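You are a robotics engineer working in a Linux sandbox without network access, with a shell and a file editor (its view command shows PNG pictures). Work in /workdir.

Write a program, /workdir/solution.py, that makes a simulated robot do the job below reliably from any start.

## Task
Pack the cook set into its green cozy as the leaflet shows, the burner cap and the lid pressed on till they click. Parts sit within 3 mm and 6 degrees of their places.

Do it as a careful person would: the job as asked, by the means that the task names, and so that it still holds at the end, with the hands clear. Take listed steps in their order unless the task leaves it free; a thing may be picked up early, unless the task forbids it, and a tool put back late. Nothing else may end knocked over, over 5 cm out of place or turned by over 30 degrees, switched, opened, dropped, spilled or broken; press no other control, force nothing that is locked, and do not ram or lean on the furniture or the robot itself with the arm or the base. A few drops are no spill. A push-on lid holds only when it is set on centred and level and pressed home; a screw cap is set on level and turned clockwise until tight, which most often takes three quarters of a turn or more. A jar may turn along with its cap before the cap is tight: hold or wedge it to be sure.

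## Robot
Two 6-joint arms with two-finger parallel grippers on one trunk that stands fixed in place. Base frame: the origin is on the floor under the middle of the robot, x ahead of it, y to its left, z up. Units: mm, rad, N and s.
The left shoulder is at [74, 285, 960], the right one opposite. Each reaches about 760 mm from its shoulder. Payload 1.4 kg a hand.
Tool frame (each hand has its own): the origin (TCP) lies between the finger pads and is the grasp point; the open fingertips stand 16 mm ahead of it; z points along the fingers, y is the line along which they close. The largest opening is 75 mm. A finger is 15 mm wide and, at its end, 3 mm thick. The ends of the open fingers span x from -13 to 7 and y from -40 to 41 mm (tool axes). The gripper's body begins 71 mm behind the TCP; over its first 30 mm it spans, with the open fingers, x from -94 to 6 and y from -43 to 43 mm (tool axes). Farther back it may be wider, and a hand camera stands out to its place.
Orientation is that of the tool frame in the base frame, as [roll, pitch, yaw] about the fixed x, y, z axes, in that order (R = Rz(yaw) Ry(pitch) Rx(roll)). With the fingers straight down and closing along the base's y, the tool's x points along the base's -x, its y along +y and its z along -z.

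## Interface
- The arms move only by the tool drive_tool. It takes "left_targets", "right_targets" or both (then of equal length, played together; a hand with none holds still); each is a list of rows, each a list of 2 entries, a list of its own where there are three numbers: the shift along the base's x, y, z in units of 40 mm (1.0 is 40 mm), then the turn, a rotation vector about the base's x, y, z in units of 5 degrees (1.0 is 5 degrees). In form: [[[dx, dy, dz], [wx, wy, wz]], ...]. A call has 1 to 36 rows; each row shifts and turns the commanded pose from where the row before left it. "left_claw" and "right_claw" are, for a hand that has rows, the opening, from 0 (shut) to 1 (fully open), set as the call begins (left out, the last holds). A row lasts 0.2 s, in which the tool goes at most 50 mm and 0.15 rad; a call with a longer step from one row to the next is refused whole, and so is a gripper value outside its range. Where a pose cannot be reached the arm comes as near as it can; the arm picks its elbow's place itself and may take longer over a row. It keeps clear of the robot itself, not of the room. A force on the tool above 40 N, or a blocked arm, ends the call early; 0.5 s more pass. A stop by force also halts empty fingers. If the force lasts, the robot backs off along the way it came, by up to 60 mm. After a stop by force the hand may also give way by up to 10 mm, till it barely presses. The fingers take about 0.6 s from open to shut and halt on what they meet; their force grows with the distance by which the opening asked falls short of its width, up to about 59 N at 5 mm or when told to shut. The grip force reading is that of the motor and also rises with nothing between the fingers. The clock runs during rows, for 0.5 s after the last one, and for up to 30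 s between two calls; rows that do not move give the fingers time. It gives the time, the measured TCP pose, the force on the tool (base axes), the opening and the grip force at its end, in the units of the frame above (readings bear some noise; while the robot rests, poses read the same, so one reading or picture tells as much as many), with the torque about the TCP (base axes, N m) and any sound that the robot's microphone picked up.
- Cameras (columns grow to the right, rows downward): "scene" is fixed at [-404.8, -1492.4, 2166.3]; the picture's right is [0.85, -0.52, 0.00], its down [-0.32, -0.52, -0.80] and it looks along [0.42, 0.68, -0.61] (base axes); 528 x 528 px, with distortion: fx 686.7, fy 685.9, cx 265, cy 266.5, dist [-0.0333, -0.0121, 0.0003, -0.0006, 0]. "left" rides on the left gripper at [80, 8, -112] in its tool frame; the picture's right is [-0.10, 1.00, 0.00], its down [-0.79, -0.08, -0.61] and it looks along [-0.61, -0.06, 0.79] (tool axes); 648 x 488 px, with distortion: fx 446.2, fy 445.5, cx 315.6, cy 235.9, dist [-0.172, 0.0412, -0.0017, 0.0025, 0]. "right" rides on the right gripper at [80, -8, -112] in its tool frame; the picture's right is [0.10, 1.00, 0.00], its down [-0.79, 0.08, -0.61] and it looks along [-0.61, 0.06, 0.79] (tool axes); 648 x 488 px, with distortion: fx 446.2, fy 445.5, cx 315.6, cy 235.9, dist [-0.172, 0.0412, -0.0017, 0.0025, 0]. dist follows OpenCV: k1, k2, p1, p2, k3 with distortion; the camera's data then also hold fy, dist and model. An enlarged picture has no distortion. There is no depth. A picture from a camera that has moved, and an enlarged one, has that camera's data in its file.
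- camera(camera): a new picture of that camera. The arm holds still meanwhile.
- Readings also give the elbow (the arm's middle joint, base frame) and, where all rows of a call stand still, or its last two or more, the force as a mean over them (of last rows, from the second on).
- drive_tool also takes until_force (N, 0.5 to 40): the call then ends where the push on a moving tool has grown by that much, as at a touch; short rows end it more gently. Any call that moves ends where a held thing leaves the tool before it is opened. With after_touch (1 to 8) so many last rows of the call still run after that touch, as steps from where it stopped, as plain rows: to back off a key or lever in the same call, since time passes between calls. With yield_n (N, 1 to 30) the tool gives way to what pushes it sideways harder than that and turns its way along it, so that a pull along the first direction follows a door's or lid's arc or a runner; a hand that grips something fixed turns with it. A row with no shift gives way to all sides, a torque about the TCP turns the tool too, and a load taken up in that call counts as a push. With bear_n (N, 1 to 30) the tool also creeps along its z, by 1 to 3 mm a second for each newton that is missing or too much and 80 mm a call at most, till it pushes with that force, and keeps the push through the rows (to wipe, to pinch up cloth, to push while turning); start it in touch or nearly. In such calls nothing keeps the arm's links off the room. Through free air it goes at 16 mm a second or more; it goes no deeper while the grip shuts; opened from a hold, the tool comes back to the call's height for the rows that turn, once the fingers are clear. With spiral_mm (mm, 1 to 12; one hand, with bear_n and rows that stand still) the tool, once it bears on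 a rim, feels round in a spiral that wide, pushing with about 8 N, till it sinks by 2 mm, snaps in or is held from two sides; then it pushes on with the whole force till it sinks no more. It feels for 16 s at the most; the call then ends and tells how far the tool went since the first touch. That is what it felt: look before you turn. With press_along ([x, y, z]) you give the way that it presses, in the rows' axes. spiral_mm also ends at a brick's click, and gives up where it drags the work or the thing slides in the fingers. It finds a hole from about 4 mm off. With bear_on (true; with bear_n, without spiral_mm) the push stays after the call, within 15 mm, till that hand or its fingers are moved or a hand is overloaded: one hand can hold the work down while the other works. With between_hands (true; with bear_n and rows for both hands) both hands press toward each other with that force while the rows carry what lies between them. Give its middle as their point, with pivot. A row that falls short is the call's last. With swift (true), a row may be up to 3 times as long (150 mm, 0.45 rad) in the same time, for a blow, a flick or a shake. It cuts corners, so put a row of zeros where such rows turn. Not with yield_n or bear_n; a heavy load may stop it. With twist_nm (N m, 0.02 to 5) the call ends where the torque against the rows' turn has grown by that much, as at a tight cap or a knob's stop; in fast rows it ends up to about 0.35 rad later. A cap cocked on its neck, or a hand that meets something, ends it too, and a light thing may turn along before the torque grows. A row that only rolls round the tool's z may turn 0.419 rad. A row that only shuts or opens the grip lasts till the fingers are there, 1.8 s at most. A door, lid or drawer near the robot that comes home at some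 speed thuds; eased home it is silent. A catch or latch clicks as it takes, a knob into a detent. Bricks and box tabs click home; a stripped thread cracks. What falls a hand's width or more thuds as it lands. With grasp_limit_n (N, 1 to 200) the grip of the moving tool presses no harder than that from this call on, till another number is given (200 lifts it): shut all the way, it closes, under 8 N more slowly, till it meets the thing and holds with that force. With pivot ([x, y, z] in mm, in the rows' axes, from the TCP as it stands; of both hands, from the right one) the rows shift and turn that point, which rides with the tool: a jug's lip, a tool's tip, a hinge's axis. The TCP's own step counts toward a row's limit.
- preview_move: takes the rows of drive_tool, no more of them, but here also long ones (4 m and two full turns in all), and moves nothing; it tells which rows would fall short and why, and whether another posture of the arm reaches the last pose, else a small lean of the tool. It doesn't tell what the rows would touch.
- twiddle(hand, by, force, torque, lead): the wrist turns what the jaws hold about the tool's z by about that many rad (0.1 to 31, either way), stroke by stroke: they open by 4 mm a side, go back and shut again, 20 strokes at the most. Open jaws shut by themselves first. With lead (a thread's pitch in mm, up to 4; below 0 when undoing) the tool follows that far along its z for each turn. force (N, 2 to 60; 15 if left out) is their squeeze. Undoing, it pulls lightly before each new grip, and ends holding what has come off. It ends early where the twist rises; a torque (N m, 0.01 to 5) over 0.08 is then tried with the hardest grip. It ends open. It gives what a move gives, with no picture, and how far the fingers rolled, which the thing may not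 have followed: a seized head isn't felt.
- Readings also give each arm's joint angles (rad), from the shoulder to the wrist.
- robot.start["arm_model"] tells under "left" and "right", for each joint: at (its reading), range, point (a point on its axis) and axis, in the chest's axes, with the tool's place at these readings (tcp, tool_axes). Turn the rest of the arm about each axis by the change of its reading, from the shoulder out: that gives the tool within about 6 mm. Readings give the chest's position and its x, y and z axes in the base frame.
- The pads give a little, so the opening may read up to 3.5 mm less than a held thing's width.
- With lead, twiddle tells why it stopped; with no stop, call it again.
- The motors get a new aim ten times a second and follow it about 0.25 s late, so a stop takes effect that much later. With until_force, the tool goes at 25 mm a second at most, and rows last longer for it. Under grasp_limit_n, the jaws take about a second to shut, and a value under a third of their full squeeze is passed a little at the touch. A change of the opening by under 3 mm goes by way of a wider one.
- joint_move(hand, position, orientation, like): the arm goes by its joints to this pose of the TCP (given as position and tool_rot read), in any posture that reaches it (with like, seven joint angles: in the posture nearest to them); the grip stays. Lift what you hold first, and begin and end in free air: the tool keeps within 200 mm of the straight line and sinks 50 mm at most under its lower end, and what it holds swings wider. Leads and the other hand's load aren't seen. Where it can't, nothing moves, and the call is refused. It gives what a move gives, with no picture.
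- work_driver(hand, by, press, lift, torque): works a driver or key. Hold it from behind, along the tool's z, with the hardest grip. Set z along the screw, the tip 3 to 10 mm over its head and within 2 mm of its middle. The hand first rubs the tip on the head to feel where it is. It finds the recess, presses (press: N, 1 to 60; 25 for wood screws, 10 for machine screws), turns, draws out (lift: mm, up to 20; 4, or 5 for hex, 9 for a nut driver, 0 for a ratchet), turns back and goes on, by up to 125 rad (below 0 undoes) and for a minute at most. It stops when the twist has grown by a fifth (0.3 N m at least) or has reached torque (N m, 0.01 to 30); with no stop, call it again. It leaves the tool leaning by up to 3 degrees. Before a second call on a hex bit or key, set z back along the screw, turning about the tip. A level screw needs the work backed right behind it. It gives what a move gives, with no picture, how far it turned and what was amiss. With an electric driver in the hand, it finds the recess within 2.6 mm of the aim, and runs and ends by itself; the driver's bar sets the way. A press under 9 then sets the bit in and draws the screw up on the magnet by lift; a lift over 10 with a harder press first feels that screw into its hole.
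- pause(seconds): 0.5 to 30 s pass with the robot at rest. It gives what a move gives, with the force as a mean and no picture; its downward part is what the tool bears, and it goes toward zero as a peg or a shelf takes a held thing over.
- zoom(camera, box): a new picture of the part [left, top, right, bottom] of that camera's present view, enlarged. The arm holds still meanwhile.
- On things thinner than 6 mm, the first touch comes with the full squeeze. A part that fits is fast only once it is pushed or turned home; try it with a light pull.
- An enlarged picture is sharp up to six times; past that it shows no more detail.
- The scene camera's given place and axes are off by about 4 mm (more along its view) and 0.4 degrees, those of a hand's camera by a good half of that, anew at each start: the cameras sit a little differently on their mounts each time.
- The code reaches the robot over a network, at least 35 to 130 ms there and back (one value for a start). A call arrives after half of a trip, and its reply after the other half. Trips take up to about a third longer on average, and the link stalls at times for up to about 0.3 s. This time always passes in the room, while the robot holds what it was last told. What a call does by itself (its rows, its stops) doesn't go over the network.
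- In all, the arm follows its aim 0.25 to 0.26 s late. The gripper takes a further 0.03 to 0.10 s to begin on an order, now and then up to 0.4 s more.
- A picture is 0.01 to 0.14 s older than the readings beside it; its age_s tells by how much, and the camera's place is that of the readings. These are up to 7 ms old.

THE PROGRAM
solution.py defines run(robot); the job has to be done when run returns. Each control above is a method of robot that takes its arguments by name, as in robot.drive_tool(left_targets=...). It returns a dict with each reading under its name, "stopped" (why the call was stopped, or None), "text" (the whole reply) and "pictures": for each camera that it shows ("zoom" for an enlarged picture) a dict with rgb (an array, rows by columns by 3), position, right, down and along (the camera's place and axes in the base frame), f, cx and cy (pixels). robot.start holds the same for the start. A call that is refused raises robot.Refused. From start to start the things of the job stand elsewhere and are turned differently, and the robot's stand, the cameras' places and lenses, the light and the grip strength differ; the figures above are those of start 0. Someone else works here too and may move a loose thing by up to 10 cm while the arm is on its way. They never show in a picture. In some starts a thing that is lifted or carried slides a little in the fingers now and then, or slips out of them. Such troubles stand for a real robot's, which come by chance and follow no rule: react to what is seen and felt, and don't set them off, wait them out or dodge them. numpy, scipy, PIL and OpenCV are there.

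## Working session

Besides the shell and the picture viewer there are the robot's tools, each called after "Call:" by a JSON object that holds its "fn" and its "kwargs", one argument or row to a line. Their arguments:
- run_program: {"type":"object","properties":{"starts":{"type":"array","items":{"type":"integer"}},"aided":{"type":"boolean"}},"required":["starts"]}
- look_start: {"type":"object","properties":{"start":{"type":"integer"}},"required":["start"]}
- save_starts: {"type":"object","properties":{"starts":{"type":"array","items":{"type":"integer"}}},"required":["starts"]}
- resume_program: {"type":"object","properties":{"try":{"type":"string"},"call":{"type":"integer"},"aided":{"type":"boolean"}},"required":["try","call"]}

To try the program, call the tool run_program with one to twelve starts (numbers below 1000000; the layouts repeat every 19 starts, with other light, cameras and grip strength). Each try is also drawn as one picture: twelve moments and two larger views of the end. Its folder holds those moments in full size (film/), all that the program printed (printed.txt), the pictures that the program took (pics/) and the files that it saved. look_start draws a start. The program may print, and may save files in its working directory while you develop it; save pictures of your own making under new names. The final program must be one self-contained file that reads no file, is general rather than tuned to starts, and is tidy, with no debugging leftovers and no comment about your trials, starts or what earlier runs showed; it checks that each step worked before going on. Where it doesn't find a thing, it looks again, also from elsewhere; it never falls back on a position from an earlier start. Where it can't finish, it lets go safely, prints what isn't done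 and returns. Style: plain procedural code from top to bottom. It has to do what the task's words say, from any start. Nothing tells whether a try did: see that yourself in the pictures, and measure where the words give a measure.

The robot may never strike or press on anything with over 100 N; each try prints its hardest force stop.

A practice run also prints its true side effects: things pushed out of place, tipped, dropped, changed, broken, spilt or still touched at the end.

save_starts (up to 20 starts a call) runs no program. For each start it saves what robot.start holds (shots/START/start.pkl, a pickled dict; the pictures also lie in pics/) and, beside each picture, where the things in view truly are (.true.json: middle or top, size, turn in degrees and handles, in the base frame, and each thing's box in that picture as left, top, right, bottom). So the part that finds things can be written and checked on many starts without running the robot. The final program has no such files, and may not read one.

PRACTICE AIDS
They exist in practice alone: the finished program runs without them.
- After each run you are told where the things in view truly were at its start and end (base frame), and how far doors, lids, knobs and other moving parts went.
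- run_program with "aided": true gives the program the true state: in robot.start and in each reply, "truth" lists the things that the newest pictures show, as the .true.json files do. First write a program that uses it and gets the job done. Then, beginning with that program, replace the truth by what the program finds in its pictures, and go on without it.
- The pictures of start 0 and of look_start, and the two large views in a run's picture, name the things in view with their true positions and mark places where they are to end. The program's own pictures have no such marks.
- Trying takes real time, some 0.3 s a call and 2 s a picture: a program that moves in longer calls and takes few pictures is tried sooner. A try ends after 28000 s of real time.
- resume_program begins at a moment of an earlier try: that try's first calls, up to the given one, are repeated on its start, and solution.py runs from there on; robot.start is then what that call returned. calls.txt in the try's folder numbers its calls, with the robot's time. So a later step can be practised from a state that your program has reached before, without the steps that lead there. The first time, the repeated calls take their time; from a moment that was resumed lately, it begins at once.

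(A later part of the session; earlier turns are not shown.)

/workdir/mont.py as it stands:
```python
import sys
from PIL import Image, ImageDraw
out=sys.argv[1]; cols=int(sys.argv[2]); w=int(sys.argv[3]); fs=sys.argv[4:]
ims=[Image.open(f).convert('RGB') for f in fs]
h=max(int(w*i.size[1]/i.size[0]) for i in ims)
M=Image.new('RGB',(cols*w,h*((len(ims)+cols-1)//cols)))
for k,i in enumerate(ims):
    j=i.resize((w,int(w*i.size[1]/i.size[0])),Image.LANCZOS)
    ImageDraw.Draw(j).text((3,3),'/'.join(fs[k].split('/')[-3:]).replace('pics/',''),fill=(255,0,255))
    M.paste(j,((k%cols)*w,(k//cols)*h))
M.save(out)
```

Call:
{"fn": "run_program", "kwargs": {
  "starts": [256,257,258,259,260,261,262,263,264,265,266,267]
}}

```text
start 256: the program ran to its end; ended at 780 s after 377 calls; force stops 0; side effects: none; picture: runs/039_start256/film.png
truly, at the start (base frame, mm): wide camp pot middle [374.0, 105.0, 782.0], turned -90.0 degrees; orange caddy middle [407.0, -251.0, 775.0], turned -19.0 degrees; brass spirit burner middle [516.0, -469.0, 764.0], turned -78.0 degrees; small fuel flask middle [368.0, -373.0, 774.0], turned -90.0 degrees; blue fuel measure middle [324.0, -445.0, 770.0], turned -173.0 degrees; yellow match case middle [548.0, -328.0, 774.0], turned 174.0 degrees; black burner cap middle [262.0, -290.0, 752.0], turned 98.0 degrees; wide camp pot lid middle [473.0, 291.0, 761.0], turned 75.0 degrees; cook set board middle [429.0, -70.0, 744.0], turned -90.0 degrees; green pot cozy middle [454.0, -70.0, 767.0], turned -90.0 degrees
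truly, at the end (base frame, mm): wide camp pot middle [455.0, -70.0, 787.0], turned -129.0 degrees; orange caddy middle [456.0, -71.0, 783.0], turned -91.0 degrees; brass spirit burner middle [456.0, -35.0, 780.0], turned 30.0 degrees; yellow match case middle [414.0, -80.0, 787.0], turned -164.0 degrees; black burner cap middle [456.0, -35.0, 798.0], turned 20.0 degrees; wide camp pot lid middle [455.0, -70.0, 827.0], turned 89.0 degrees; cook set board middle [429.0, -70.0, 744.0], turned -90.0 degrees; green pot cozy middle [456.0, -71.0, 767.0], turned -90.0 degrees
The lid is no longer in the fingers.
The cook set is packed.

start 257: the program ran to its end; ended at 781 s after 360 calls; force stops 0; side effects: none; picture: runs/039_start257/film.png
truly, at the start (base frame, mm): wide camp pot middle [431.0, 398.0, 782.0], turned -105.0 degrees; orange caddy middle [369.0, -104.0, 775.0], turned 104.0 degrees; brass spirit burner middle [599.0, -153.0, 768.0], turned 138.0 degrees; small fuel flask middle [581.0, -266.0, 774.0], turned 59.0 degrees; blue fuel measure middle [377.0, 92.0, 770.0], turned 175.0 degrees; yellow match case middle [494.0, -275.0, 774.0], turned 134.0 degrees; black burner cap middle [366.0, -257.0, 756.0], turned -177.0 degrees; wide camp pot lid middle [645.0, 409.0, 759.0], turned 130.0 degrees; cook set board middle [479.0, 80.0, 744.0], turned -90.0 degrees; green pot cozy middle [504.0, 80.0, 767.0], turned -90.0 degrees
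truly, at the end (base frame, mm): wide camp pot middle [506.0, 78.0, 787.0], turned -103.0 degrees; orange caddy middle [507.0, 80.0, 783.0], turned -88.0 degrees; brass spirit burner middle [505.0, 115.0, 780.0], turned -149.0 degrees; yellow match case middle [465.0, 68.0, 787.0], turned 144.0 degrees; black burner cap middle [505.0, 115.0, 798.0], turned -61.0 degrees; wide camp pot lid middle [506.0, 78.0, 827.0], turned 97.0 degrees; cook set board middle [479.0, 80.0, 744.0], turned -90.0 degrees; green pot cozy middle [506.0, 79.0, 767.0], turned -90.0 degrees
The cook set is packed.

start 258: the program ran to its end; ended at 988 s after 453 calls; force stops 0; side effects: none; picture: runs/039_start258/film.png
truly, at the start (base frame, mm): wide camp pot middle [331.0, 192.0, 782.0], turned 176.0 degrees; orange caddy middle [384.0, -200.0, 775.0], turned -90.0 degrees; brass spirit burner middle [522.0, 121.0, 768.0], turned -179.0 degrees; small fuel flask middle [485.0, -457.0, 756.0], turned 175.0 degrees; blue fuel measure middle [536.0, -207.0, 770.0], turned 103.0 degrees; yellow match case middle [435.0, -428.0, 751.0], turned -170.0 degrees; black burner cap middle [569.0, -346.0, 756.0], turned -115.0 degrees; wide camp pot lid middle [577.0, 294.0, 761.0], turned -10.0 degrees; green pot cozy middle [454.0, -20.0, 767.0], turned -90.0 degrees; cook set board middle [429.0, -20.0, 744.0], turned -90.0 degrees; cook set leaflet middle [699.0, -59.0, 873.0], turned -88.0 degrees
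truly, at the end (base frame, mm): wide camp pot middle [438.0, 16.0, 818.0], turned -178.0 degrees; wide camp pot lid middle [438.0, 16.0, 858.0], turned -53.0 degrees; green pot cozy middle [456.0, -20.0, 767.0], turned -90.0 degrees; cook set board middle [429.0, -20.0, 744.0], turned -90.0 degrees
The pot is no longer in the fingers.
The cook set is packed.

start 259: the program ran to its end; ended at 713 s after 344 calls; force stops 0; side effects: none; picture: runs/039_start259/film.png
truly, at the start (base frame, mm): wide camp pot middle [330.0, 255.0, 782.0], turned 84.0 degrees; orange caddy middle [380.0, -136.0, 775.0], turned 98.0 degrees; brass spirit burner middle [519.0, -50.0, 768.0], turned -90.0 degrees; small fuel flask middle [415.0, -276.0, 774.0], turned 107.0 degrees; blue fuel measure middle [330.0, -279.0, 770.0], turned 102.0 degrees; yellow match case middle [534.0, -111.0, 774.0], turned 125.0 degrees; black burner cap middle [520.0, -279.0, 756.0], turned 35.0 degrees; wide camp pot lid middle [535.0, 423.0, 761.0], turned 79.0 degrees; cook set board middle [429.0, 80.0, 744.0], turned -90.0 degrees; green pot cozy middle [454.0, 80.0, 767.0], turned -90.0 degrees; teal pack towel middle [465.0, -662.0, 761.0]
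truly, at the end (base frame, mm): wide camp pot middle [455.0, 78.0, 787.0], turned -7.0 degrees; orange caddy middle [456.0, 79.0, 783.0], turned -88.0 degrees; brass spirit burner middle [455.0, 115.0, 780.0], turned -30.0 degrees; yellow match case middle [415.0, 67.0, 787.0], turned 120.0 degrees; black burner cap middle [455.0, 115.0, 798.0], turned 138.0 degrees; wide camp pot lid middle [455.0, 78.0, 827.0], turned 12.0 degrees; cook set board middle [429.0, 80.0, 744.0], turned -90.0 degrees; green pot cozy middle [456.0, 78.0, 767.0], turned -90.0 degrees; teal pack towel middle [465.0, -662.0, 761.0]
The cook set is packed.

start 260: the program ran to its end; ended at 722 s after 360 calls; force stops 0; side effects: none; picture: runs/039_start260/film.png
truly, at the start (base frame, mm): wide camp pot middle [374.0, 205.0, 782.0], turned -90.0 degrees; orange caddy middle [384.0, -150.0, 775.0], turned -90.0 degrees; brass spirit burner middle [441.0, -365.0, 764.0], turned -163.0 degrees; small fuel flask middle [509.0, -279.0, 774.0], turned -147.0 degrees; blue fuel measure middle [308.0, -26.0, 770.0], turned -13.0 degrees; yellow match case middle [266.0, -83.0, 765.0], turned -178.0 degrees; black burner cap middle [494.0, -148.0, 756.0], turned 47.0 degrees; wide camp pot lid middle [493.0, 401.0, 761.0], turned 135.0 degrees; green pot cozy middle [454.0, 30.0, 767.0], turned -90.0 degrees; cook set board middle [429.0, 30.0, 744.0], turned -90.0 degrees; teal pack towel middle [465.0, -712.0, 761.0]; cook set leaflet middle [722.0, -57.0, 873.0], turned -96.0 degrees
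truly, at the end (base frame, mm): wide camp pot middle [456.0, 33.0, 787.0], turned -161.0 degrees; orange caddy middle [458.0, 33.0, 783.0], turned -91.0 degrees; brass spirit burner middle [458.0, 69.0, 780.0], turned -11.0 degrees; yellow match case middle [415.0, 24.0, 787.0], turned -69.0 degrees; wide camp pot lid middle [456.0, 33.0, 827.0], turned 98.0 degrees; green pot cozy middle [457.0, 32.0, 767.0], turned -90.0 degrees; cook set board middle [429.0, 30.0, 744.0], turned -90.0 degrees
The cook set is packed.

start 261: the program ran to its end; ended at 821 s after 375 calls; force stops 0; side effects: none; picture: runs/039_start261/film.png
truly, at the start (base frame, mm): wide camp pot middle [374.0, 155.0, 782.0], turned -90.0 degrees; orange caddy middle [384.0, -200.0, 775.0], turned -90.0 degrees; brass spirit burner middle [505.0, 134.0, 768.0], turned -155.0 degrees; small fuel flask middle [354.0, -454.0, 756.0], turned -1.0 degrees; blue fuel measure middle [359.0, -347.0, 770.0], turned -82.0 degrees; yellow match case middle [516.0, -367.0, 774.0], turned -128.0 degrees; black burner cap middle [288.0, -326.0, 756.0], turned 47.0 degrees; wide camp pot lid middle [550.0, 335.0, 759.0], turned -101.0 degrees; green pot cozy middle [454.0, -20.0, 767.0], turned -90.0 degrees; cook set board middle [429.0, -20.0, 744.0], turned -90.0 degrees
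truly, at the end (base frame, mm): wide camp pot middle [456.0, -21.0, 787.0], turned -147.0 degrees; orange caddy middle [457.0, -20.0, 783.0], turned -89.0 degrees; brass spirit burner middle [456.0, 16.0, 780.0], turned -107.0 degrees; yellow match case middle [416.0, -30.0, 787.0], turned -107.0 degrees; black burner cap middle [456.0, 16.0, 798.0], turned -144.0 degrees; wide camp pot lid middle [456.0, -21.0, 827.0], turned -151.0 degrees; cook set board middle [429.0, -20.0, 744.0], turned -90.0 degrees; green pot cozy middle [457.0, -21.0, 767.0], turned -90.0 degrees
The cook set is packed.

start 262: the program ran to its end; ended at 686 s after 338 calls; force stops 0; side effects: none; picture: runs/039_start262/film.png
truly, at the start (base frame, mm): wide camp pot middle [374.0, 228.0, 782.0], turned -159.0 degrees; orange caddy middle [370.0, -188.0, 775.0], turned -98.0 degrees; brass spirit burner middle [593.0, -347.0, 768.0], turned -6.0 degrees; small fuel flask middle [612.0, -176.0, 774.0], turned 4.0 degrees; blue fuel measure middle [425.0, -337.0, 770.0], turned -149.0 degrees; yellow match case middle [444.0, -383.0, 774.0], turned -173.0 degrees; black burner cap middle [514.0, -242.0, 756.0], turned 180.0 degrees; wide camp pot lid middle [574.0, 300.0, 761.0], turned -73.0 degrees; cook set board middle [479.0, -20.0, 744.0], turned -90.0 degrees; green pot cozy middle [504.0, -20.0, 767.0], turned -90.0 degrees
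truly, at the end (base frame, mm): wide camp pot middle [505.0, -22.0, 787.0], turned -119.0 degrees; orange caddy middle [505.0, -21.0, 783.0], turned -91.0 degrees; brass spirit burner middle [506.0, 15.0, 780.0], turned 98.0 degrees; yellow match case middle [463.0, -30.0, 787.0], turned -91.0 degrees; black burner cap middle [506.0, 15.0, 798.0], turned -75.0 degrees; wide camp pot lid middle [505.0, -22.0, 827.0], turned -115.0 degrees
The cook set is packed.

start 263: the program ran to its end; ended at 656 s after 324 calls; force stops 0; side effects: none; picture: runs/039_start263/film.png
truly, at the start (base frame, mm): wide camp pot middle [424.0, 105.0, 782.0], turned -90.0 degrees; orange caddy middle [501.0, -472.0, 773.0], turned -89.0 degrees; brass spirit burner middle [460.0, -232.0, 768.0], turned -64.0 degrees; small fuel flask middle [331.0, -411.0, 774.0], turned -156.0 degrees; blue fuel measure middle [299.0, -153.0, 761.0], turned 20.0 degrees; yellow match case middle [394.0, -298.0, 774.0], turned 81.0 degrees; black burner cap middle [545.0, -319.0, 756.0], turned 87.0 degrees; wide camp pot lid middle [497.0, 277.0, 761.0], turned -81.0 degrees; cook set board middle [479.0, -70.0, 744.0], turned -90.0 degrees; green pot cozy middle [504.0, -70.0, 767.0], turned -90.0 degrees
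truly, at the end (base frame, mm): wide camp pot middle [506.0, -70.0, 787.0], turned -133.0 degrees; orange caddy middle [507.0, -70.0, 783.0], turned -88.0 degrees; brass spirit burner middle [506.0, -34.0, 780.0], turned -48.0 degrees; yellow match case middle [466.0, -81.0, 787.0], turned 42.0 degrees; black burner cap middle [506.0, -34.0, 798.0], turned 173.0 degrees; wide camp pot lid middle [506.0, -70.0, 827.0], turned -129.0 degrees; cook set board middle [479.0, -70.0, 744.0], turned -90.0 degrees; green pot cozy middle [507.0, -71.0, 767.0], turned -89.0 degrees
The cook set is packed.

start 264: the program ran to its end; ended at 708 s after 344 calls; force stops 0; side effects: none; picture: runs/039_start264/film.png
truly, at the start (base frame, mm): wide camp pot middle [361.0, 293.0, 782.0], turned -2.0 degrees; orange caddy middle [334.0, -34.0, 775.0], turned 85.0 degrees; brass spirit burner middle [516.0, -176.0, 768.0], turned -12.0 degrees; small fuel flask middle [327.0, 91.0, 774.0], turned -40.0 degrees; blue fuel measure middle [340.0, -153.0, 770.0], turned -173.0 degrees; yellow match case middle [434.0, -295.0, 765.0], turned 64.0 degrees; black burner cap middle [276.0, -167.0, 755.0], turned -69.0 degrees; wide camp pot lid middle [437.0, 493.0, 761.0], turned -10.0 degrees; cook set board middle [429.0, 130.0, 744.0], turned -90.0 degrees; green pot cozy middle [454.0, 130.0, 767.0], turned -90.0 degrees; cook set leaflet middle [735.0, 117.0, 873.0], turned -94.0 degrees
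truly, at the end (base frame, mm): wide camp pot middle [453.0, 131.0, 787.0], turned 39.0 degrees; orange caddy middle [454.0, 131.0, 783.0], turned -89.0 degrees; brass spirit burner middle [453.0, 168.0, 780.0], turned 43.0 degrees; yellow match case middle [412.0, 121.0, 787.0], turned 126.0 degrees; wide camp pot lid middle [453.0, 131.0, 827.0], turned -29.0 degrees; cook set board middle [429.0, 130.0, 744.0], turned -90.0 degrees; green pot cozy middle [454.0, 130.0, 767.0], turned -90.0 degrees; teal pack towel middle [465.0, -612.0, 761.0]
The cook set is packed.

start 265: the program ran to its end; ended at 970 s after 461 calls; force stops 0; side effects: none; picture: runs/039_start265/film.png
truly, at the start (base frame, mm): wide camp pot middle [404.0, 336.0, 782.0], turned -133.0 degrees; orange caddy middle [645.0, -206.0, 775.0], turned 21.0 degrees; brass spirit burner middle [587.0, 276.0, 768.0], turned 178.0 degrees; small fuel flask middle [500.0, -241.0, 774.0], turned 2.0 degrees; blue fuel measure middle [389.0, 12.0, 770.0], turned 24.0 degrees; yellow match case middle [342.0, -183.0, 751.0], turned 84.0 degrees; black burner cap middle [441.0, -267.0, 752.0], turned -98.0 degrees; wide camp pot lid middle [687.0, 463.0, 759.0], turned -164.0 degrees; cook set board middle [529.0, 130.0, 744.0], turned -90.0 degrees; green pot cozy middle [554.0, 130.0, 767.0], turned -90.0 degrees
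truly, at the end (base frame, mm): wide camp pot middle [526.0, 114.0, 787.0], turned -116.0 degrees; orange caddy middle [527.0, 113.0, 783.0], turned -90.0 degrees; brass spirit burner middle [527.0, 148.0, 780.0], turned -128.0 degrees; yellow match case middle [485.0, 103.0, 787.0], turned 151.0 degrees; wide camp pot lid middle [526.0, 114.0, 827.0], turned 150.0 degrees; green pot cozy middle [528.0, 114.0, 767.0], turned -86.0 degrees; cook set board middle [529.0, 130.0, 744.0], turned -90.0 degrees
The cook set is packed.

start 266: the program ran to its end; ended at 884 s after 412 calls; force stops 0; side effects: none; picture: runs/039_start266/film.png
truly, at the start (base frame, mm): wide camp pot middle [474.0, 205.0, 782.0], turned -90.0 degrees; orange caddy middle [411.0, -207.0, 775.0], turned 88.0 degrees; brass spirit burner middle [531.0, -277.0, 768.0], turned -41.0 degrees; small fuel flask middle [414.0, 47.0, 774.0], turned 64.0 degrees; blue fuel measure middle [453.0, -325.0, 770.0], turned 58.0 degrees; yellow match case middle [354.0, -107.0, 751.0], turned -90.0 degrees; black burner cap middle [747.0, -238.0, 747.0], turned 26.0 degrees; wide camp pot lid middle [565.0, 413.0, 761.0], turned -24.0 degrees; cook set board middle [529.0, 30.0, 744.0], turned -90.0 degrees; green pot cozy middle [554.0, 30.0, 767.0], turned -90.0 degrees
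truly, at the end (base frame, mm): wide camp pot middle [553.0, 32.0, 787.0], turned -98.0 degrees; orange caddy middle [554.0, 31.0, 783.0], turned -92.0 degrees; brass spirit burner middle [555.0, 66.0, 780.0], turned 6.0 degrees; yellow match case middle [512.0, 22.0, 787.0], turned 14.0 degrees; black burner cap middle [555.0, 66.0, 798.0], turned 65.0 degrees; wide camp pot lid middle [553.0, 32.0, 827.0], turned -59.0 degrees
The cook set is packed.

start 267: the program ran to its end; ended at 680 s after 316 calls; force stops 0; side effects: none; picture: runs/039_start267/film.png
truly, at the start (base frame, mm): wide camp pot middle [324.0, 205.0, 782.0], turned -90.0 degrees; orange caddy middle [311.0, -141.0, 775.0], turned 10.0 degrees; brass spirit burner middle [413.0, -340.0, 768.0], turned 124.0 degrees; small fuel flask middle [292.0, -15.0, 774.0], turned -131.0 degrees; blue fuel measure middle [677.0, -198.0, 761.0], turned -171.0 degrees; yellow match case middle [244.0, -268.0, 774.0], turned -14.0 degrees; black burner cap middle [414.0, -263.0, 756.0], turned 169.0 degrees; wide camp pot lid middle [405.0, 394.0, 761.0], turned 27.0 degrees; green pot cozy middle [404.0, 30.0, 767.0], turned -90.0 degrees; cook set board middle [379.0, 30.0, 744.0], turned -90.0 degrees; cook set leaflet middle [668.0, 114.0, 873.0], turned -85.0 degrees
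truly, at the end (base frame, mm): wide camp pot middle [406.0, 28.0, 787.0], turned -56.0 degrees; orange caddy middle [408.0, 28.0, 783.0], turned -91.0 degrees; brass spirit burner middle [408.0, 64.0, 780.0], turned 154.0 degrees; small fuel flask middle [289.0, -18.0, 774.0], turned -134.0 degrees; blue fuel measure middle [757.0, -172.0, 761.0], turned -173.0 degrees; yellow match case middle [366.0, 19.0, 787.0], turned -90.0 degrees; black burner cap middle [408.0, 64.0, 798.0], turned -175.0 degrees; wide camp pot lid middle [405.0, 394.0, 761.0], turned 28.0 degrees; green pot cozy middle [405.0, 29.0, 767.0], turned -90.0 degrees; cook set board middle [379.0, 30.0, 744.0], turned -90.0 degrees
Not packed: measure, flask, lid
```

```bash
cd /workdir; awk '{printf "%s:%s:%s ", $1,$2,substr($4,1,1)}' runs/039_start258/calls.txt | cut -d' ' -f75-125; python3 mont.py m.png 4 450 $(ls runs/039_start258/pics/*.png | sed -n 30,41p)
```

```text
75:173.9:d 76:174.7:d 77:174.8:z 78:176.8:c 79:181.9:d 80:182.7:d 81:182.8:z 82:185.7:d 83:185.8:z 84:189.6:d 85:189.7:z 86:193.0:d 87:194.8:d 88:196.1:d 89:196.2:z 90:200.6:d 91:203.0:d 92:204.8:d 93:206.4:d 94:208.8:d 95:209.6:d 96:209.8:z 97:212.8:d 98:213.6:d 99:213.7:c 100:214.2:z 101:217.0:d 102:217.8:d 103:217.9:z 104:221.8:c 105:226.9:d 106:227.0:z 107:231.0:d 108:231.1:z 109:234.4:d 110:236.2:d 111:237.5:d 112:237.6:z 113:241.2:d 114:243.8:d 115:243.8:c 116:246.7:d 117:246.8:c 118:249.4:d 119:249.5:c 120:252.4:d 121:252.4:c 122:254.9:d 123:255.0:c 124:257.6:d 125:257.7:c
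```

View /workdir/m.png

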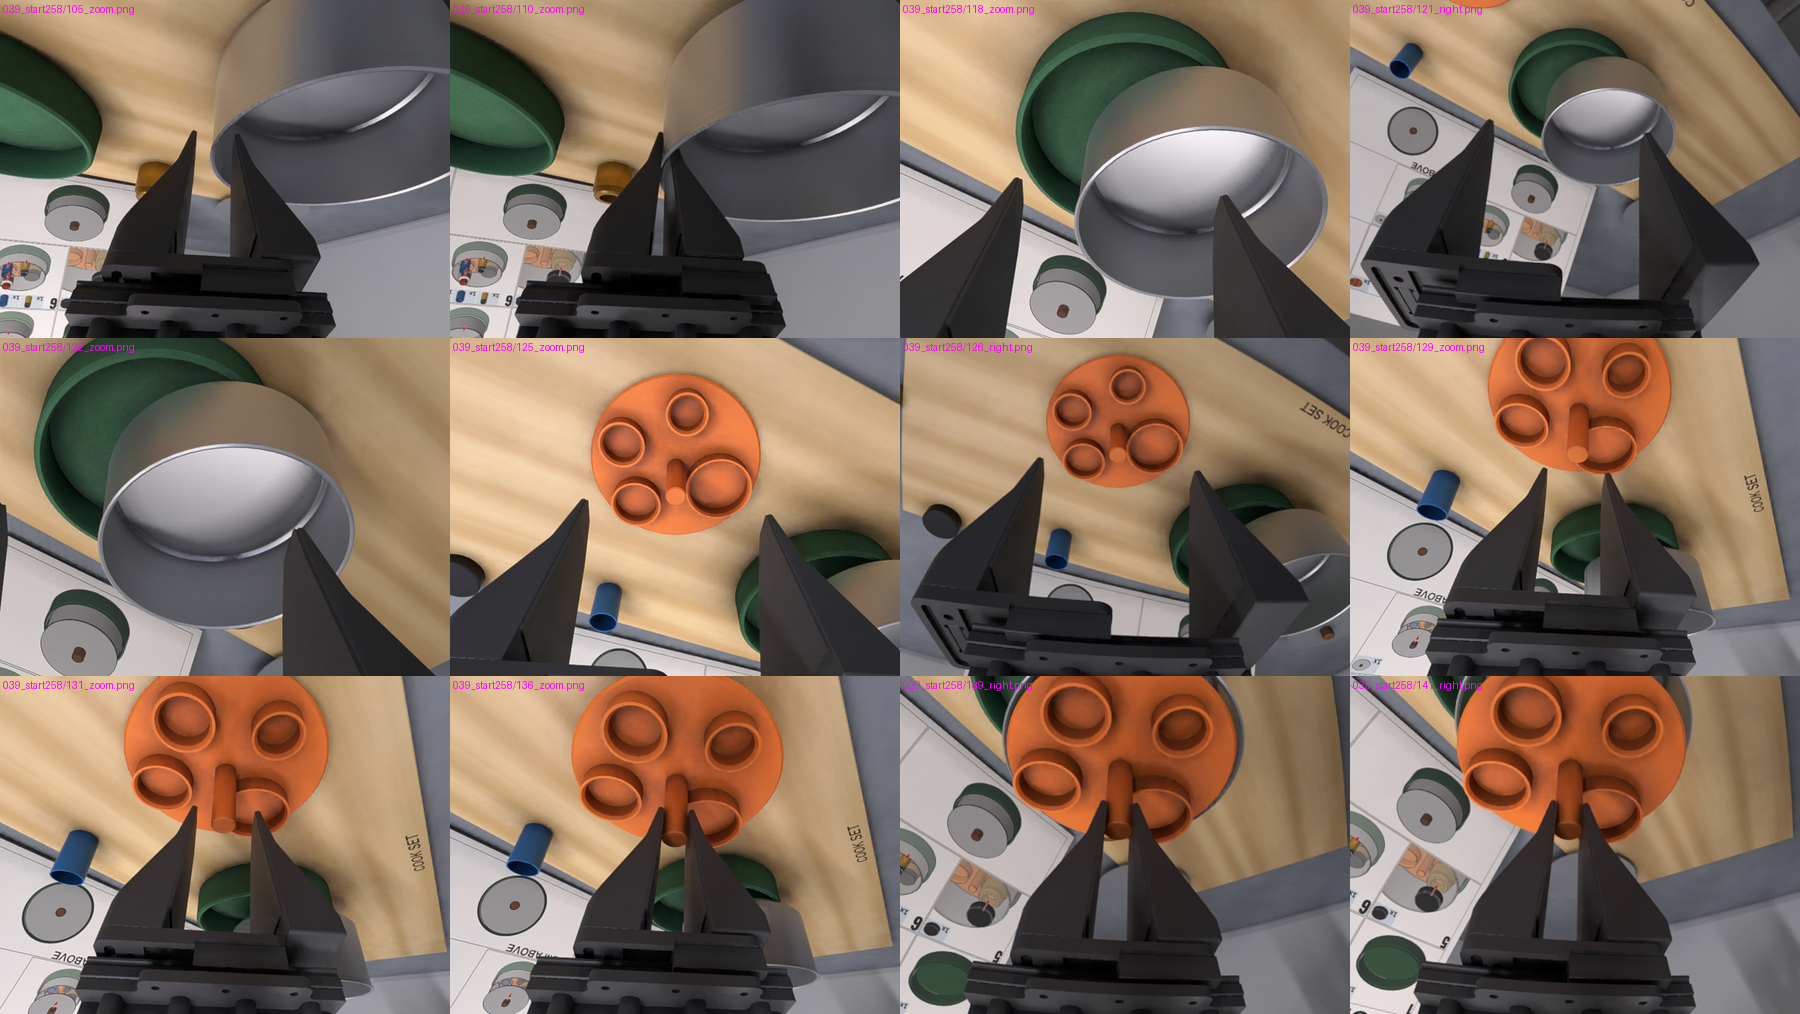

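View /workdir/runs/039_start267/film.png

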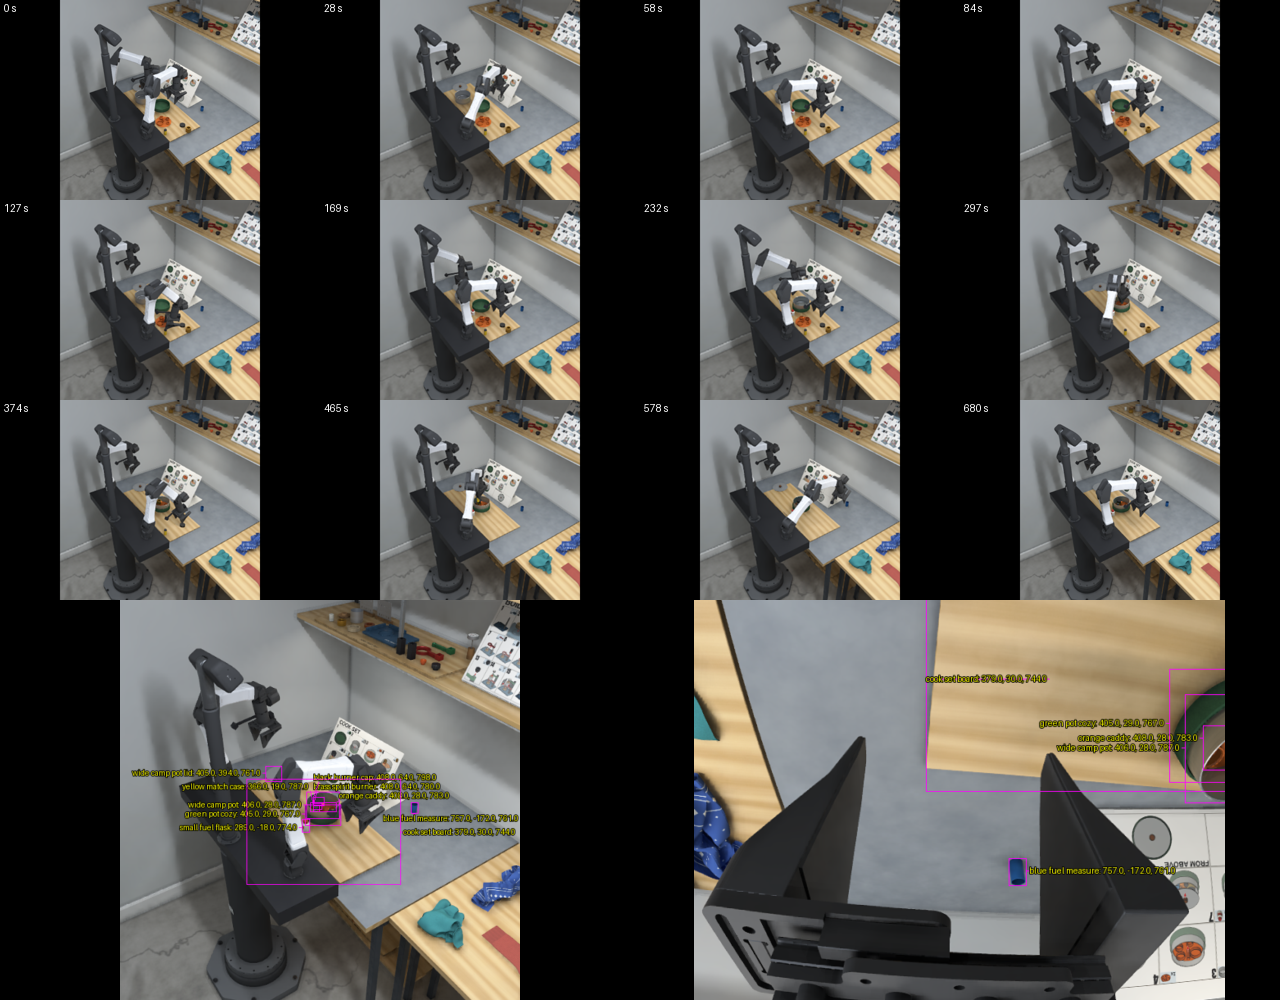

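```bash
cd /workdir; wc -l src/*; cat src/g_track.py
```

```text
   271 src/a_core.py
   243 src/b_plan.py
   148 src/c_move.py
   111 src/d_see.py
   231 src/e_fit.py
   308 src/f_find.py
   273 src/g_track.py
   331 src/h_act.py
    51 src/z_dev.py
  1967 total


# ---------------------------------------------------------------- keeping track of the parts

def screens(pic, skip, near):
    """The shapes and poses of what may hide a part near this point."""
    found = [(SHAPE[name], T) for name, T in world['parts'].items()
             if name not in skip and np.linalg.norm((T[:3, 3] - near)[:2]) < RADIUS[name] + 130]
    if arms[pic['hand']]['holds'] and arms[pic['hand']]['holds'][0] not in skip:
        name, held = arms[pic['hand']]['holds']
        found.append((SHAPE[name], true_pose(pic['hand'], pic['joints']) @ held))
    return found


def taken(name, T):
    """Whether another part is known to be on this spot. A small part may well lie in a large one."""
    return any(np.linalg.norm((middle(name, T) - middle(other, P))[:2]) < 0.6 * max(RADIUS[name], RADIUS[other])
               for other, P in world['parts'].items()
               if other != name and other not in world['packed'] and (name not in SMALL or other in SMALL))


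def confirm(robot, name, T):
    """Takes a close look at where the part may be, and more looks from elsewhere while it shows off that spot or
    only faintly. Keeps its pose and gives the hand that saw it, if it is there."""
    faint = []
    for _ in range(4):
        centre = middle(name, T)
        facing = np.arctan2(T[1, 2], T[0, 2]) if name == 'measure' and abs(T[2, 2]) < 0.7 else None
        if facing is not None and np.cos(facing) < 0:
            facing += np.pi
        slant = ((45, 25, 60) if name == 'cap' else (30, 50, 10))[len(faint) % 3]
        hand = look_at(robot, SIDE, centre, 200 + RADIUS[name], slant / (1 + in_cozy(centre)), facing, (name, T))
        if hand is None:
            break
        pic = photo(robot, hand, centre, RADIUS[name] + 45)
        hiding = screens(pic, [name], T[:3, 3])
        best = max(search(pic, name, hiding, LANDING[name] * in_cozy(centre)), refine(pic, name, T, 4, hiding),
                   key=lambda item: item[0])
        score, T = polish(pic, name, best, hiding) if best[0] > 0.2 else best
        note('confirm', name, hand, pic['n'], score, versus(name, T), 'taken' if score > SURE[name] and taken(name, T) else '')  #dev
        if score < FAINT or taken(name, T):
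            break
        if np.linalg.norm(middle(name, T) - centre) < 25:
            if score > SURE[name] or any(np.linalg.norm((T - P)[:3, 3]) < 7 and T[:3, 2] @ P[:3, 2] > 0.99 for P in faint):
                world['parts'][name] = T
                return hand
            faint.append(T)
    return None


def find_in(robot, name, pics, lifted=0):
    """Follows up the likeliest sightings of the part in these pictures."""
    tried = []
    for score, T in sorted((search(pic, name, (), lifted) for pic in pics), key=lambda item: -item[0]):
        if score > 0.12 and len(tried) < 3 and not taken(name, T) and all(np.linalg.norm(T[:3, 3] - p) > 30 for p in tried):
            if confirm(robot, name, T):
                return True
            tried.append(T[:3, 3])
    return False


def overview(robot, hand, spots, distance, slant=25):
    """Pictures of these spots of the table; y counts outward on the hand's side."""
    return [photo(robot, hand) for x, y in spots
            if look_at(robot, [hand], (x, -SIDE[hand] * y, world['top']), distance, slant)]


def locate(robot, name):
    """Finds the part anew: where it was last seen, then round there, then in the cozy, then all over the table."""
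    last = world['parts'].pop(name, None)
    if last is not None:
        if confirm(robot, name, last):
            return True
        hand = look_at(robot, SIDE, middle(name, last), 380, 15)
        if hand and find_in(robot, name, [photo(robot, hand)]):
            return True
        centre = middle('pot', world['parts']['cozy'])
        hand = look_at(robot, SIDE, centre, 260, 5)
        if hand and find_in(robot, name, [photo(robot, hand, centre, 100)], LANDING[name]):
            return True
    sides = ['left', 'right'] if name in ('pot', 'lid') else ['right', 'left']
    return any(find_in(robot, name, overview(robot, hand, spots, distance, slant))
               for spots, distance, slant in ((SURVEY, 400, 25), (SEARCH, 330, 10)) for hand in sides)


def check_surroundings(robot, name):
    """Looks for other loose parts that have been moved into the present view. Tells whether there are any."""
    pic, moved = photo(robot, next(hand for hand in SIDE if not arms[hand]['parked'])), False
    hiding = [(SHAPE[packed], world['parts'][packed]) for packed in world['packed'][:2]]
    for other in ORDER:
        if other != name and other not in world['packed']:
            (score, T), known = search(pic, other, hiding), world['parts'].get(other)
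            if (score > SURE[other] and not taken(other, T) and not in_cozy(middle(other, T))
                    and (known is None or np.linalg.norm(middle(other, T) - middle(other, known)) > 20)):
                note('moved?', other, score, versus(other, T))  #dev
                moved |= bool(confirm(robot, other, T))
    return moved


def joint_shape(names):
    """Upright parts as one shape, in the frame of the first."""
    shape = []
    for name in names:
        T = inverse(world['parts'][names[0]]) @ world['parts'][name]
        for x, y, profile in SHAPE[name]:
            at = apply(T, [x, y, 0])
            shape.append((at[0], at[1], [(r, z + at[2]) for r, z in profile]))
    return shape


def move_packed(names, before, after):
    for name in names:
        world['parts'][name] = after @ inverse(before) @ world['parts'][name]


def track_packed(pic, off, rise, least):
    """Fits the packed parts, which stand level, to the picture: all together, then by the pot alone, then the
    caddy with its load, which has play in the pot. Off and rise tell how far out they may be, sideways and up.
    Tells whether the picture shows at least that share of their edges."""
    parts, packed, before = world['parts'], world['packed'], world['parts']['cozy']
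    shape, hiding = joint_shape(packed), screens(pic, packed, before[:3, 3])
    after = level(fit(pic, shape, before, (off, off, rise, 0.01, 0.01, 1.5), narrowing(pic, before, off), hiding))
    score, length = edge_score(pic, shape, after, hiding, 1.5)
    note('   packed', pic.get('n'), score, length, (after - before)[:3, 3])  #dev
    if score < least or length < 60:
        return False
    move_packed(packed, before, after)
    inside = [name for name in packed[2:] if name != 'lid']
    for names, play, along in ((packed[1:2], 0.7, packed), (inside, 1.5, inside)):
        if names:
            before, shape = parts[names[0]], joint_shape(names)
            hiding = screens(pic, names, before[:3, 3])
            if visible_edges(pic, shape, before, hiding)[2] > 120:
                spread = (play, play, 0.05, 0.01, 0.01, 2 * play)
                after = fit(pic, shape, before, spread, narrowing(pic, before, play), hiding)
                move_packed(along, before, level(after))
    return True


def find_packed(pic):
    """Finds the packed parts in a picture, where they were or wherever they have been moved. Tells whether it did."""
    if track_packed(pic, 4, 0.5, 0.72):
        return True
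    before, shape = world['parts']['cozy'], joint_shape(world['packed'])
    radius, height = (70, 70) if 'pot' in world['packed'] else (75, 36)
    turns = np.radians(np.arange(0, 360, 8) if 'caddy' in world['packed'] else [0])
    poses = [shift(centre - UP * height) @ about('z', heading(before) + angle)
             for centre in circle_votes(pic, radius, world['top'] + height, 3) for angle in turns
             if np.linalg.norm((centre - before[:3, 3])[:2]) < 130]
    sigma = 2 * scale_at(pic, before[:3, 3])
    hiding = screens(pic, world['packed'], before[:3, 3])
    poses = sorted(poses, key=lambda T: -edge_score(pic, shape, T, hiding, sigma)[0])[:3] + [before]
    poses = [level(fit(pic, shape, T, (6, 6, 2, 0.01, 0.01, 4), narrowing(pic, T, 4), hiding)) for T in poses]
    after = max(poses, key=lambda T: edge_score(pic, shape, T, hiding, 1.5)[0])
    move_packed(world['packed'], before, after)
    if track_packed(pic, 2, 1, 0.6):
        return True
    move_packed(world['packed'], after, before)
    return False


def track_held(pic):
    """Fits the part in the hand to the picture, and tells whether it is there. It is taken to have slid or
    swung between the fingers only if that fits clearly better."""
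    hand = pic['hand']
    (name, held), tool = arms[hand]['holds'], true_pose(hand, pic['joints'])
    hiding, axes = screens(pic, [name], tool[:3, 3]), tool[:3, :3]
    firm = (2, 2, 2, 1.5, 1.5, 1.5) if name in ('pot', 'caddy', 'lid') else (2, 1, 2, 0.2, 0.3, 0.2)
    fits = [fit(pic, SHAPE[name], tool @ held, firm, narrowing(pic, tool, off), hiding, axes) for off in (0.4, 1.5)]
    score, T = max([(presence(pic, name, P, hiding), P) for P in fits], key=lambda item: item[0])
    firm_score = score  #dev
    sigma = 1.5 * scale_at(pic, T[:3, 3])
    for enough, swings, slides in ((0.75, range(-16, 17, 8), range(-8, 9, 4)), (SEATED, range(-90, 91, 12), (-9, 0, 9))):
        if score > enough:
            break
        moved = [tool @ shift(PINCH + [x, 0, z]) @ about('y', swing) @ shift(-PINCH) @ held
                 for swing in np.radians(swings) for x in slides for z in slides]
        for guess in sorted(moved, key=lambda P: -edge_score(pic, SHAPE[name], P, hiding, sigma)[0])[:6]:
            P = fit(pic, SHAPE[name], guess, (4, 1, 4, 2, 6, 3), narrowing(pic, guess, 2), hiding, axes)
            doubt = 0.08 + 0.1 * np.linalg.norm(turn_between(tool @ held, P)).clip(0, 0.5)
            score, T = max((score, T), ((1 - doubt) * presence(pic, name, P, hiding), P), key=lambda item: item[0])
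    if score > HELD:
        arms[hand]['holds'] = name, inverse(tool) @ T
    note('  held', pic['n'], firm_score, score, 'moved', (inverse(tool) @ T)[:3, 3] - held[:3, 3], np.degrees(turn_between(held, inverse(tool) @ T)))  #dev
    return score > HELD


def inspect(robot, hand, slant=30):
    """Looks into the cozy, with this hand if it can, and brings the packed parts' poses up to date.
    Gives the hand that saw them, or None."""
    world['inspector'] = None
    for distance in (280, 380):
        centre = middle('pot', world['parts']['cozy'])
        hand = look_at(robot, [hand], centre, distance, slant) or look_at(robot, SIDE, centre, distance, slant)
        if hand is None:
            break
        if find_packed(photo(robot, hand, centre, 105) if distance < 300 else photo(robot, hand)):
            note('inspect', hand, DEV['n'], relative())  #dev
            world['inspector'] = hand
            break
    return world['inspector']


def shows_seated(pic, name):
    """Whether the picture shows the part level, centred and down in its seat."""
    seat = seat_pose(name)
    hiding = screens(pic, [name], seat[:3, 3])
    fits = [fit(pic, SHAPE[name], raised(world['parts'][name], up), (1, 1, 2, 3, 3, 4), narrowing(pic, seat, 1.5), hiding)
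            for up in (0, 5, 12)]
    score, T = max([(presence(pic, name, T, hiding), T) for T in fits], key=lambda item: item[0])
    miss = inverse(seat) @ T
    note('seated?', name, pic['n'], score, 'miss', miss[:3, 3], tilt(miss), 'yaw %.1f' % np.degrees(heading(miss)), relative(name))  #dev
    return (score > SEATED and np.linalg.norm(miss[:2, 3]) < 3 and abs(miss[2, 3]) < 3.5 and tilt(miss) < 5
            and (name != 'caddy' or abs(heading(miss)) < np.radians(4)))


def is_seated(robot, hand, name):
    """Checks by sight, from up to three sides, that the part sits in its seat, and counts it as packed if so."""
    parts, known = world['parts'], dict(world['parts'])
    world['packed'].append(name)
    parts[name] = shift(seat_pose(name)[:3, 3]) @ about('z', heading(parts[name]))
    for eye, slant in ((hand, 30), (other_hand(hand), 25), (hand, 12)):
        eye = inspect(robot, eye, slant)
        if eye and shows_seated(photo(robot, eye, middle(name, parts[name]), RADIUS[name] + 25), name):
            return True
    world['packed'].remove(name)
    world['astray'].add(name)
    parts.update(known)
    world['inspector'] = None
    return False


def circle_cozy(robot, hand, cozy):
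    """Sightings of the cozy by one hand from three sides, each a picture and a pose."""
    sightings = []
    for aside, slant in ((-1, 20), (0, 50), (1, 20), (0, 15), (0.5, 35), (-0.5, 35)):
        centre = middle('cozy', sightings[-1][1] if sightings else cozy)
        outward = np.arctan2(centre[1] + 300 * SIDE[hand], centre[0] - 60)
        if len(sightings) < 3 and look_at(robot, [hand], centre, 260, slant, outward + aside):
            pic = photo(robot, hand, centre, 115) if sightings else photo(robot, hand)
            T = sight_cozy(pic)
            sightings += [] if T is None else [(pic, T)]
    return sightings


def survey(robot):
    """Looks the table over, calibrates both arms on the cozy, and finds the parts. Tells if there is a cozy."""
    pics = []
    for hand, arm in arms.items():
        mine = overview(robot, hand, SURVEY, 400)
        arm['cast'] = find_cast(mine)
        arm['camera'] = shift(np.median([find_camera(dict(pic)) for pic in mine], 0)) @ arm['mount']
        pics += mine
    spot, views = None, pics
    for _ in range(3):
        sightings = [(pic, T) for pic in views for T in [sight_cozy(pic)] if T is not None]
        if sightings:
            cozy = sightings[-1][1]
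            world['board'] = shift([cozy[0, 3] - 25, cozy[1, 3], world['top']])
            world['leaflet'] = world['board'] @ shift([170, 0, -BOARD[2]])
            close = [circle_cozy(robot, hand, cozy) for hand in list(SIDE)[::-1]]
            spot = calibrate(sightings + sum(close, [])) if min(map(len, close)) > 1 else None
        if spot is not None:
            break
        views = [pic for hand in SIDE for pic in overview(robot, hand, SEARCH[::4] + SEARCH[5:6], 330, 10)]
    else:
        return False
    world['top'], world['parts']['cozy'] = spot[2], shift(spot)
    world['board'] = find_board(pics)
    world['leaflet'] = find_leaflet(pics)
    for name in ['pot', 'lid', 'caddy', 'burner', 'match case', 'measure', 'flask', 'cap']:
        find_in(robot, name, pics) or locate(robot, name)
    return True
```

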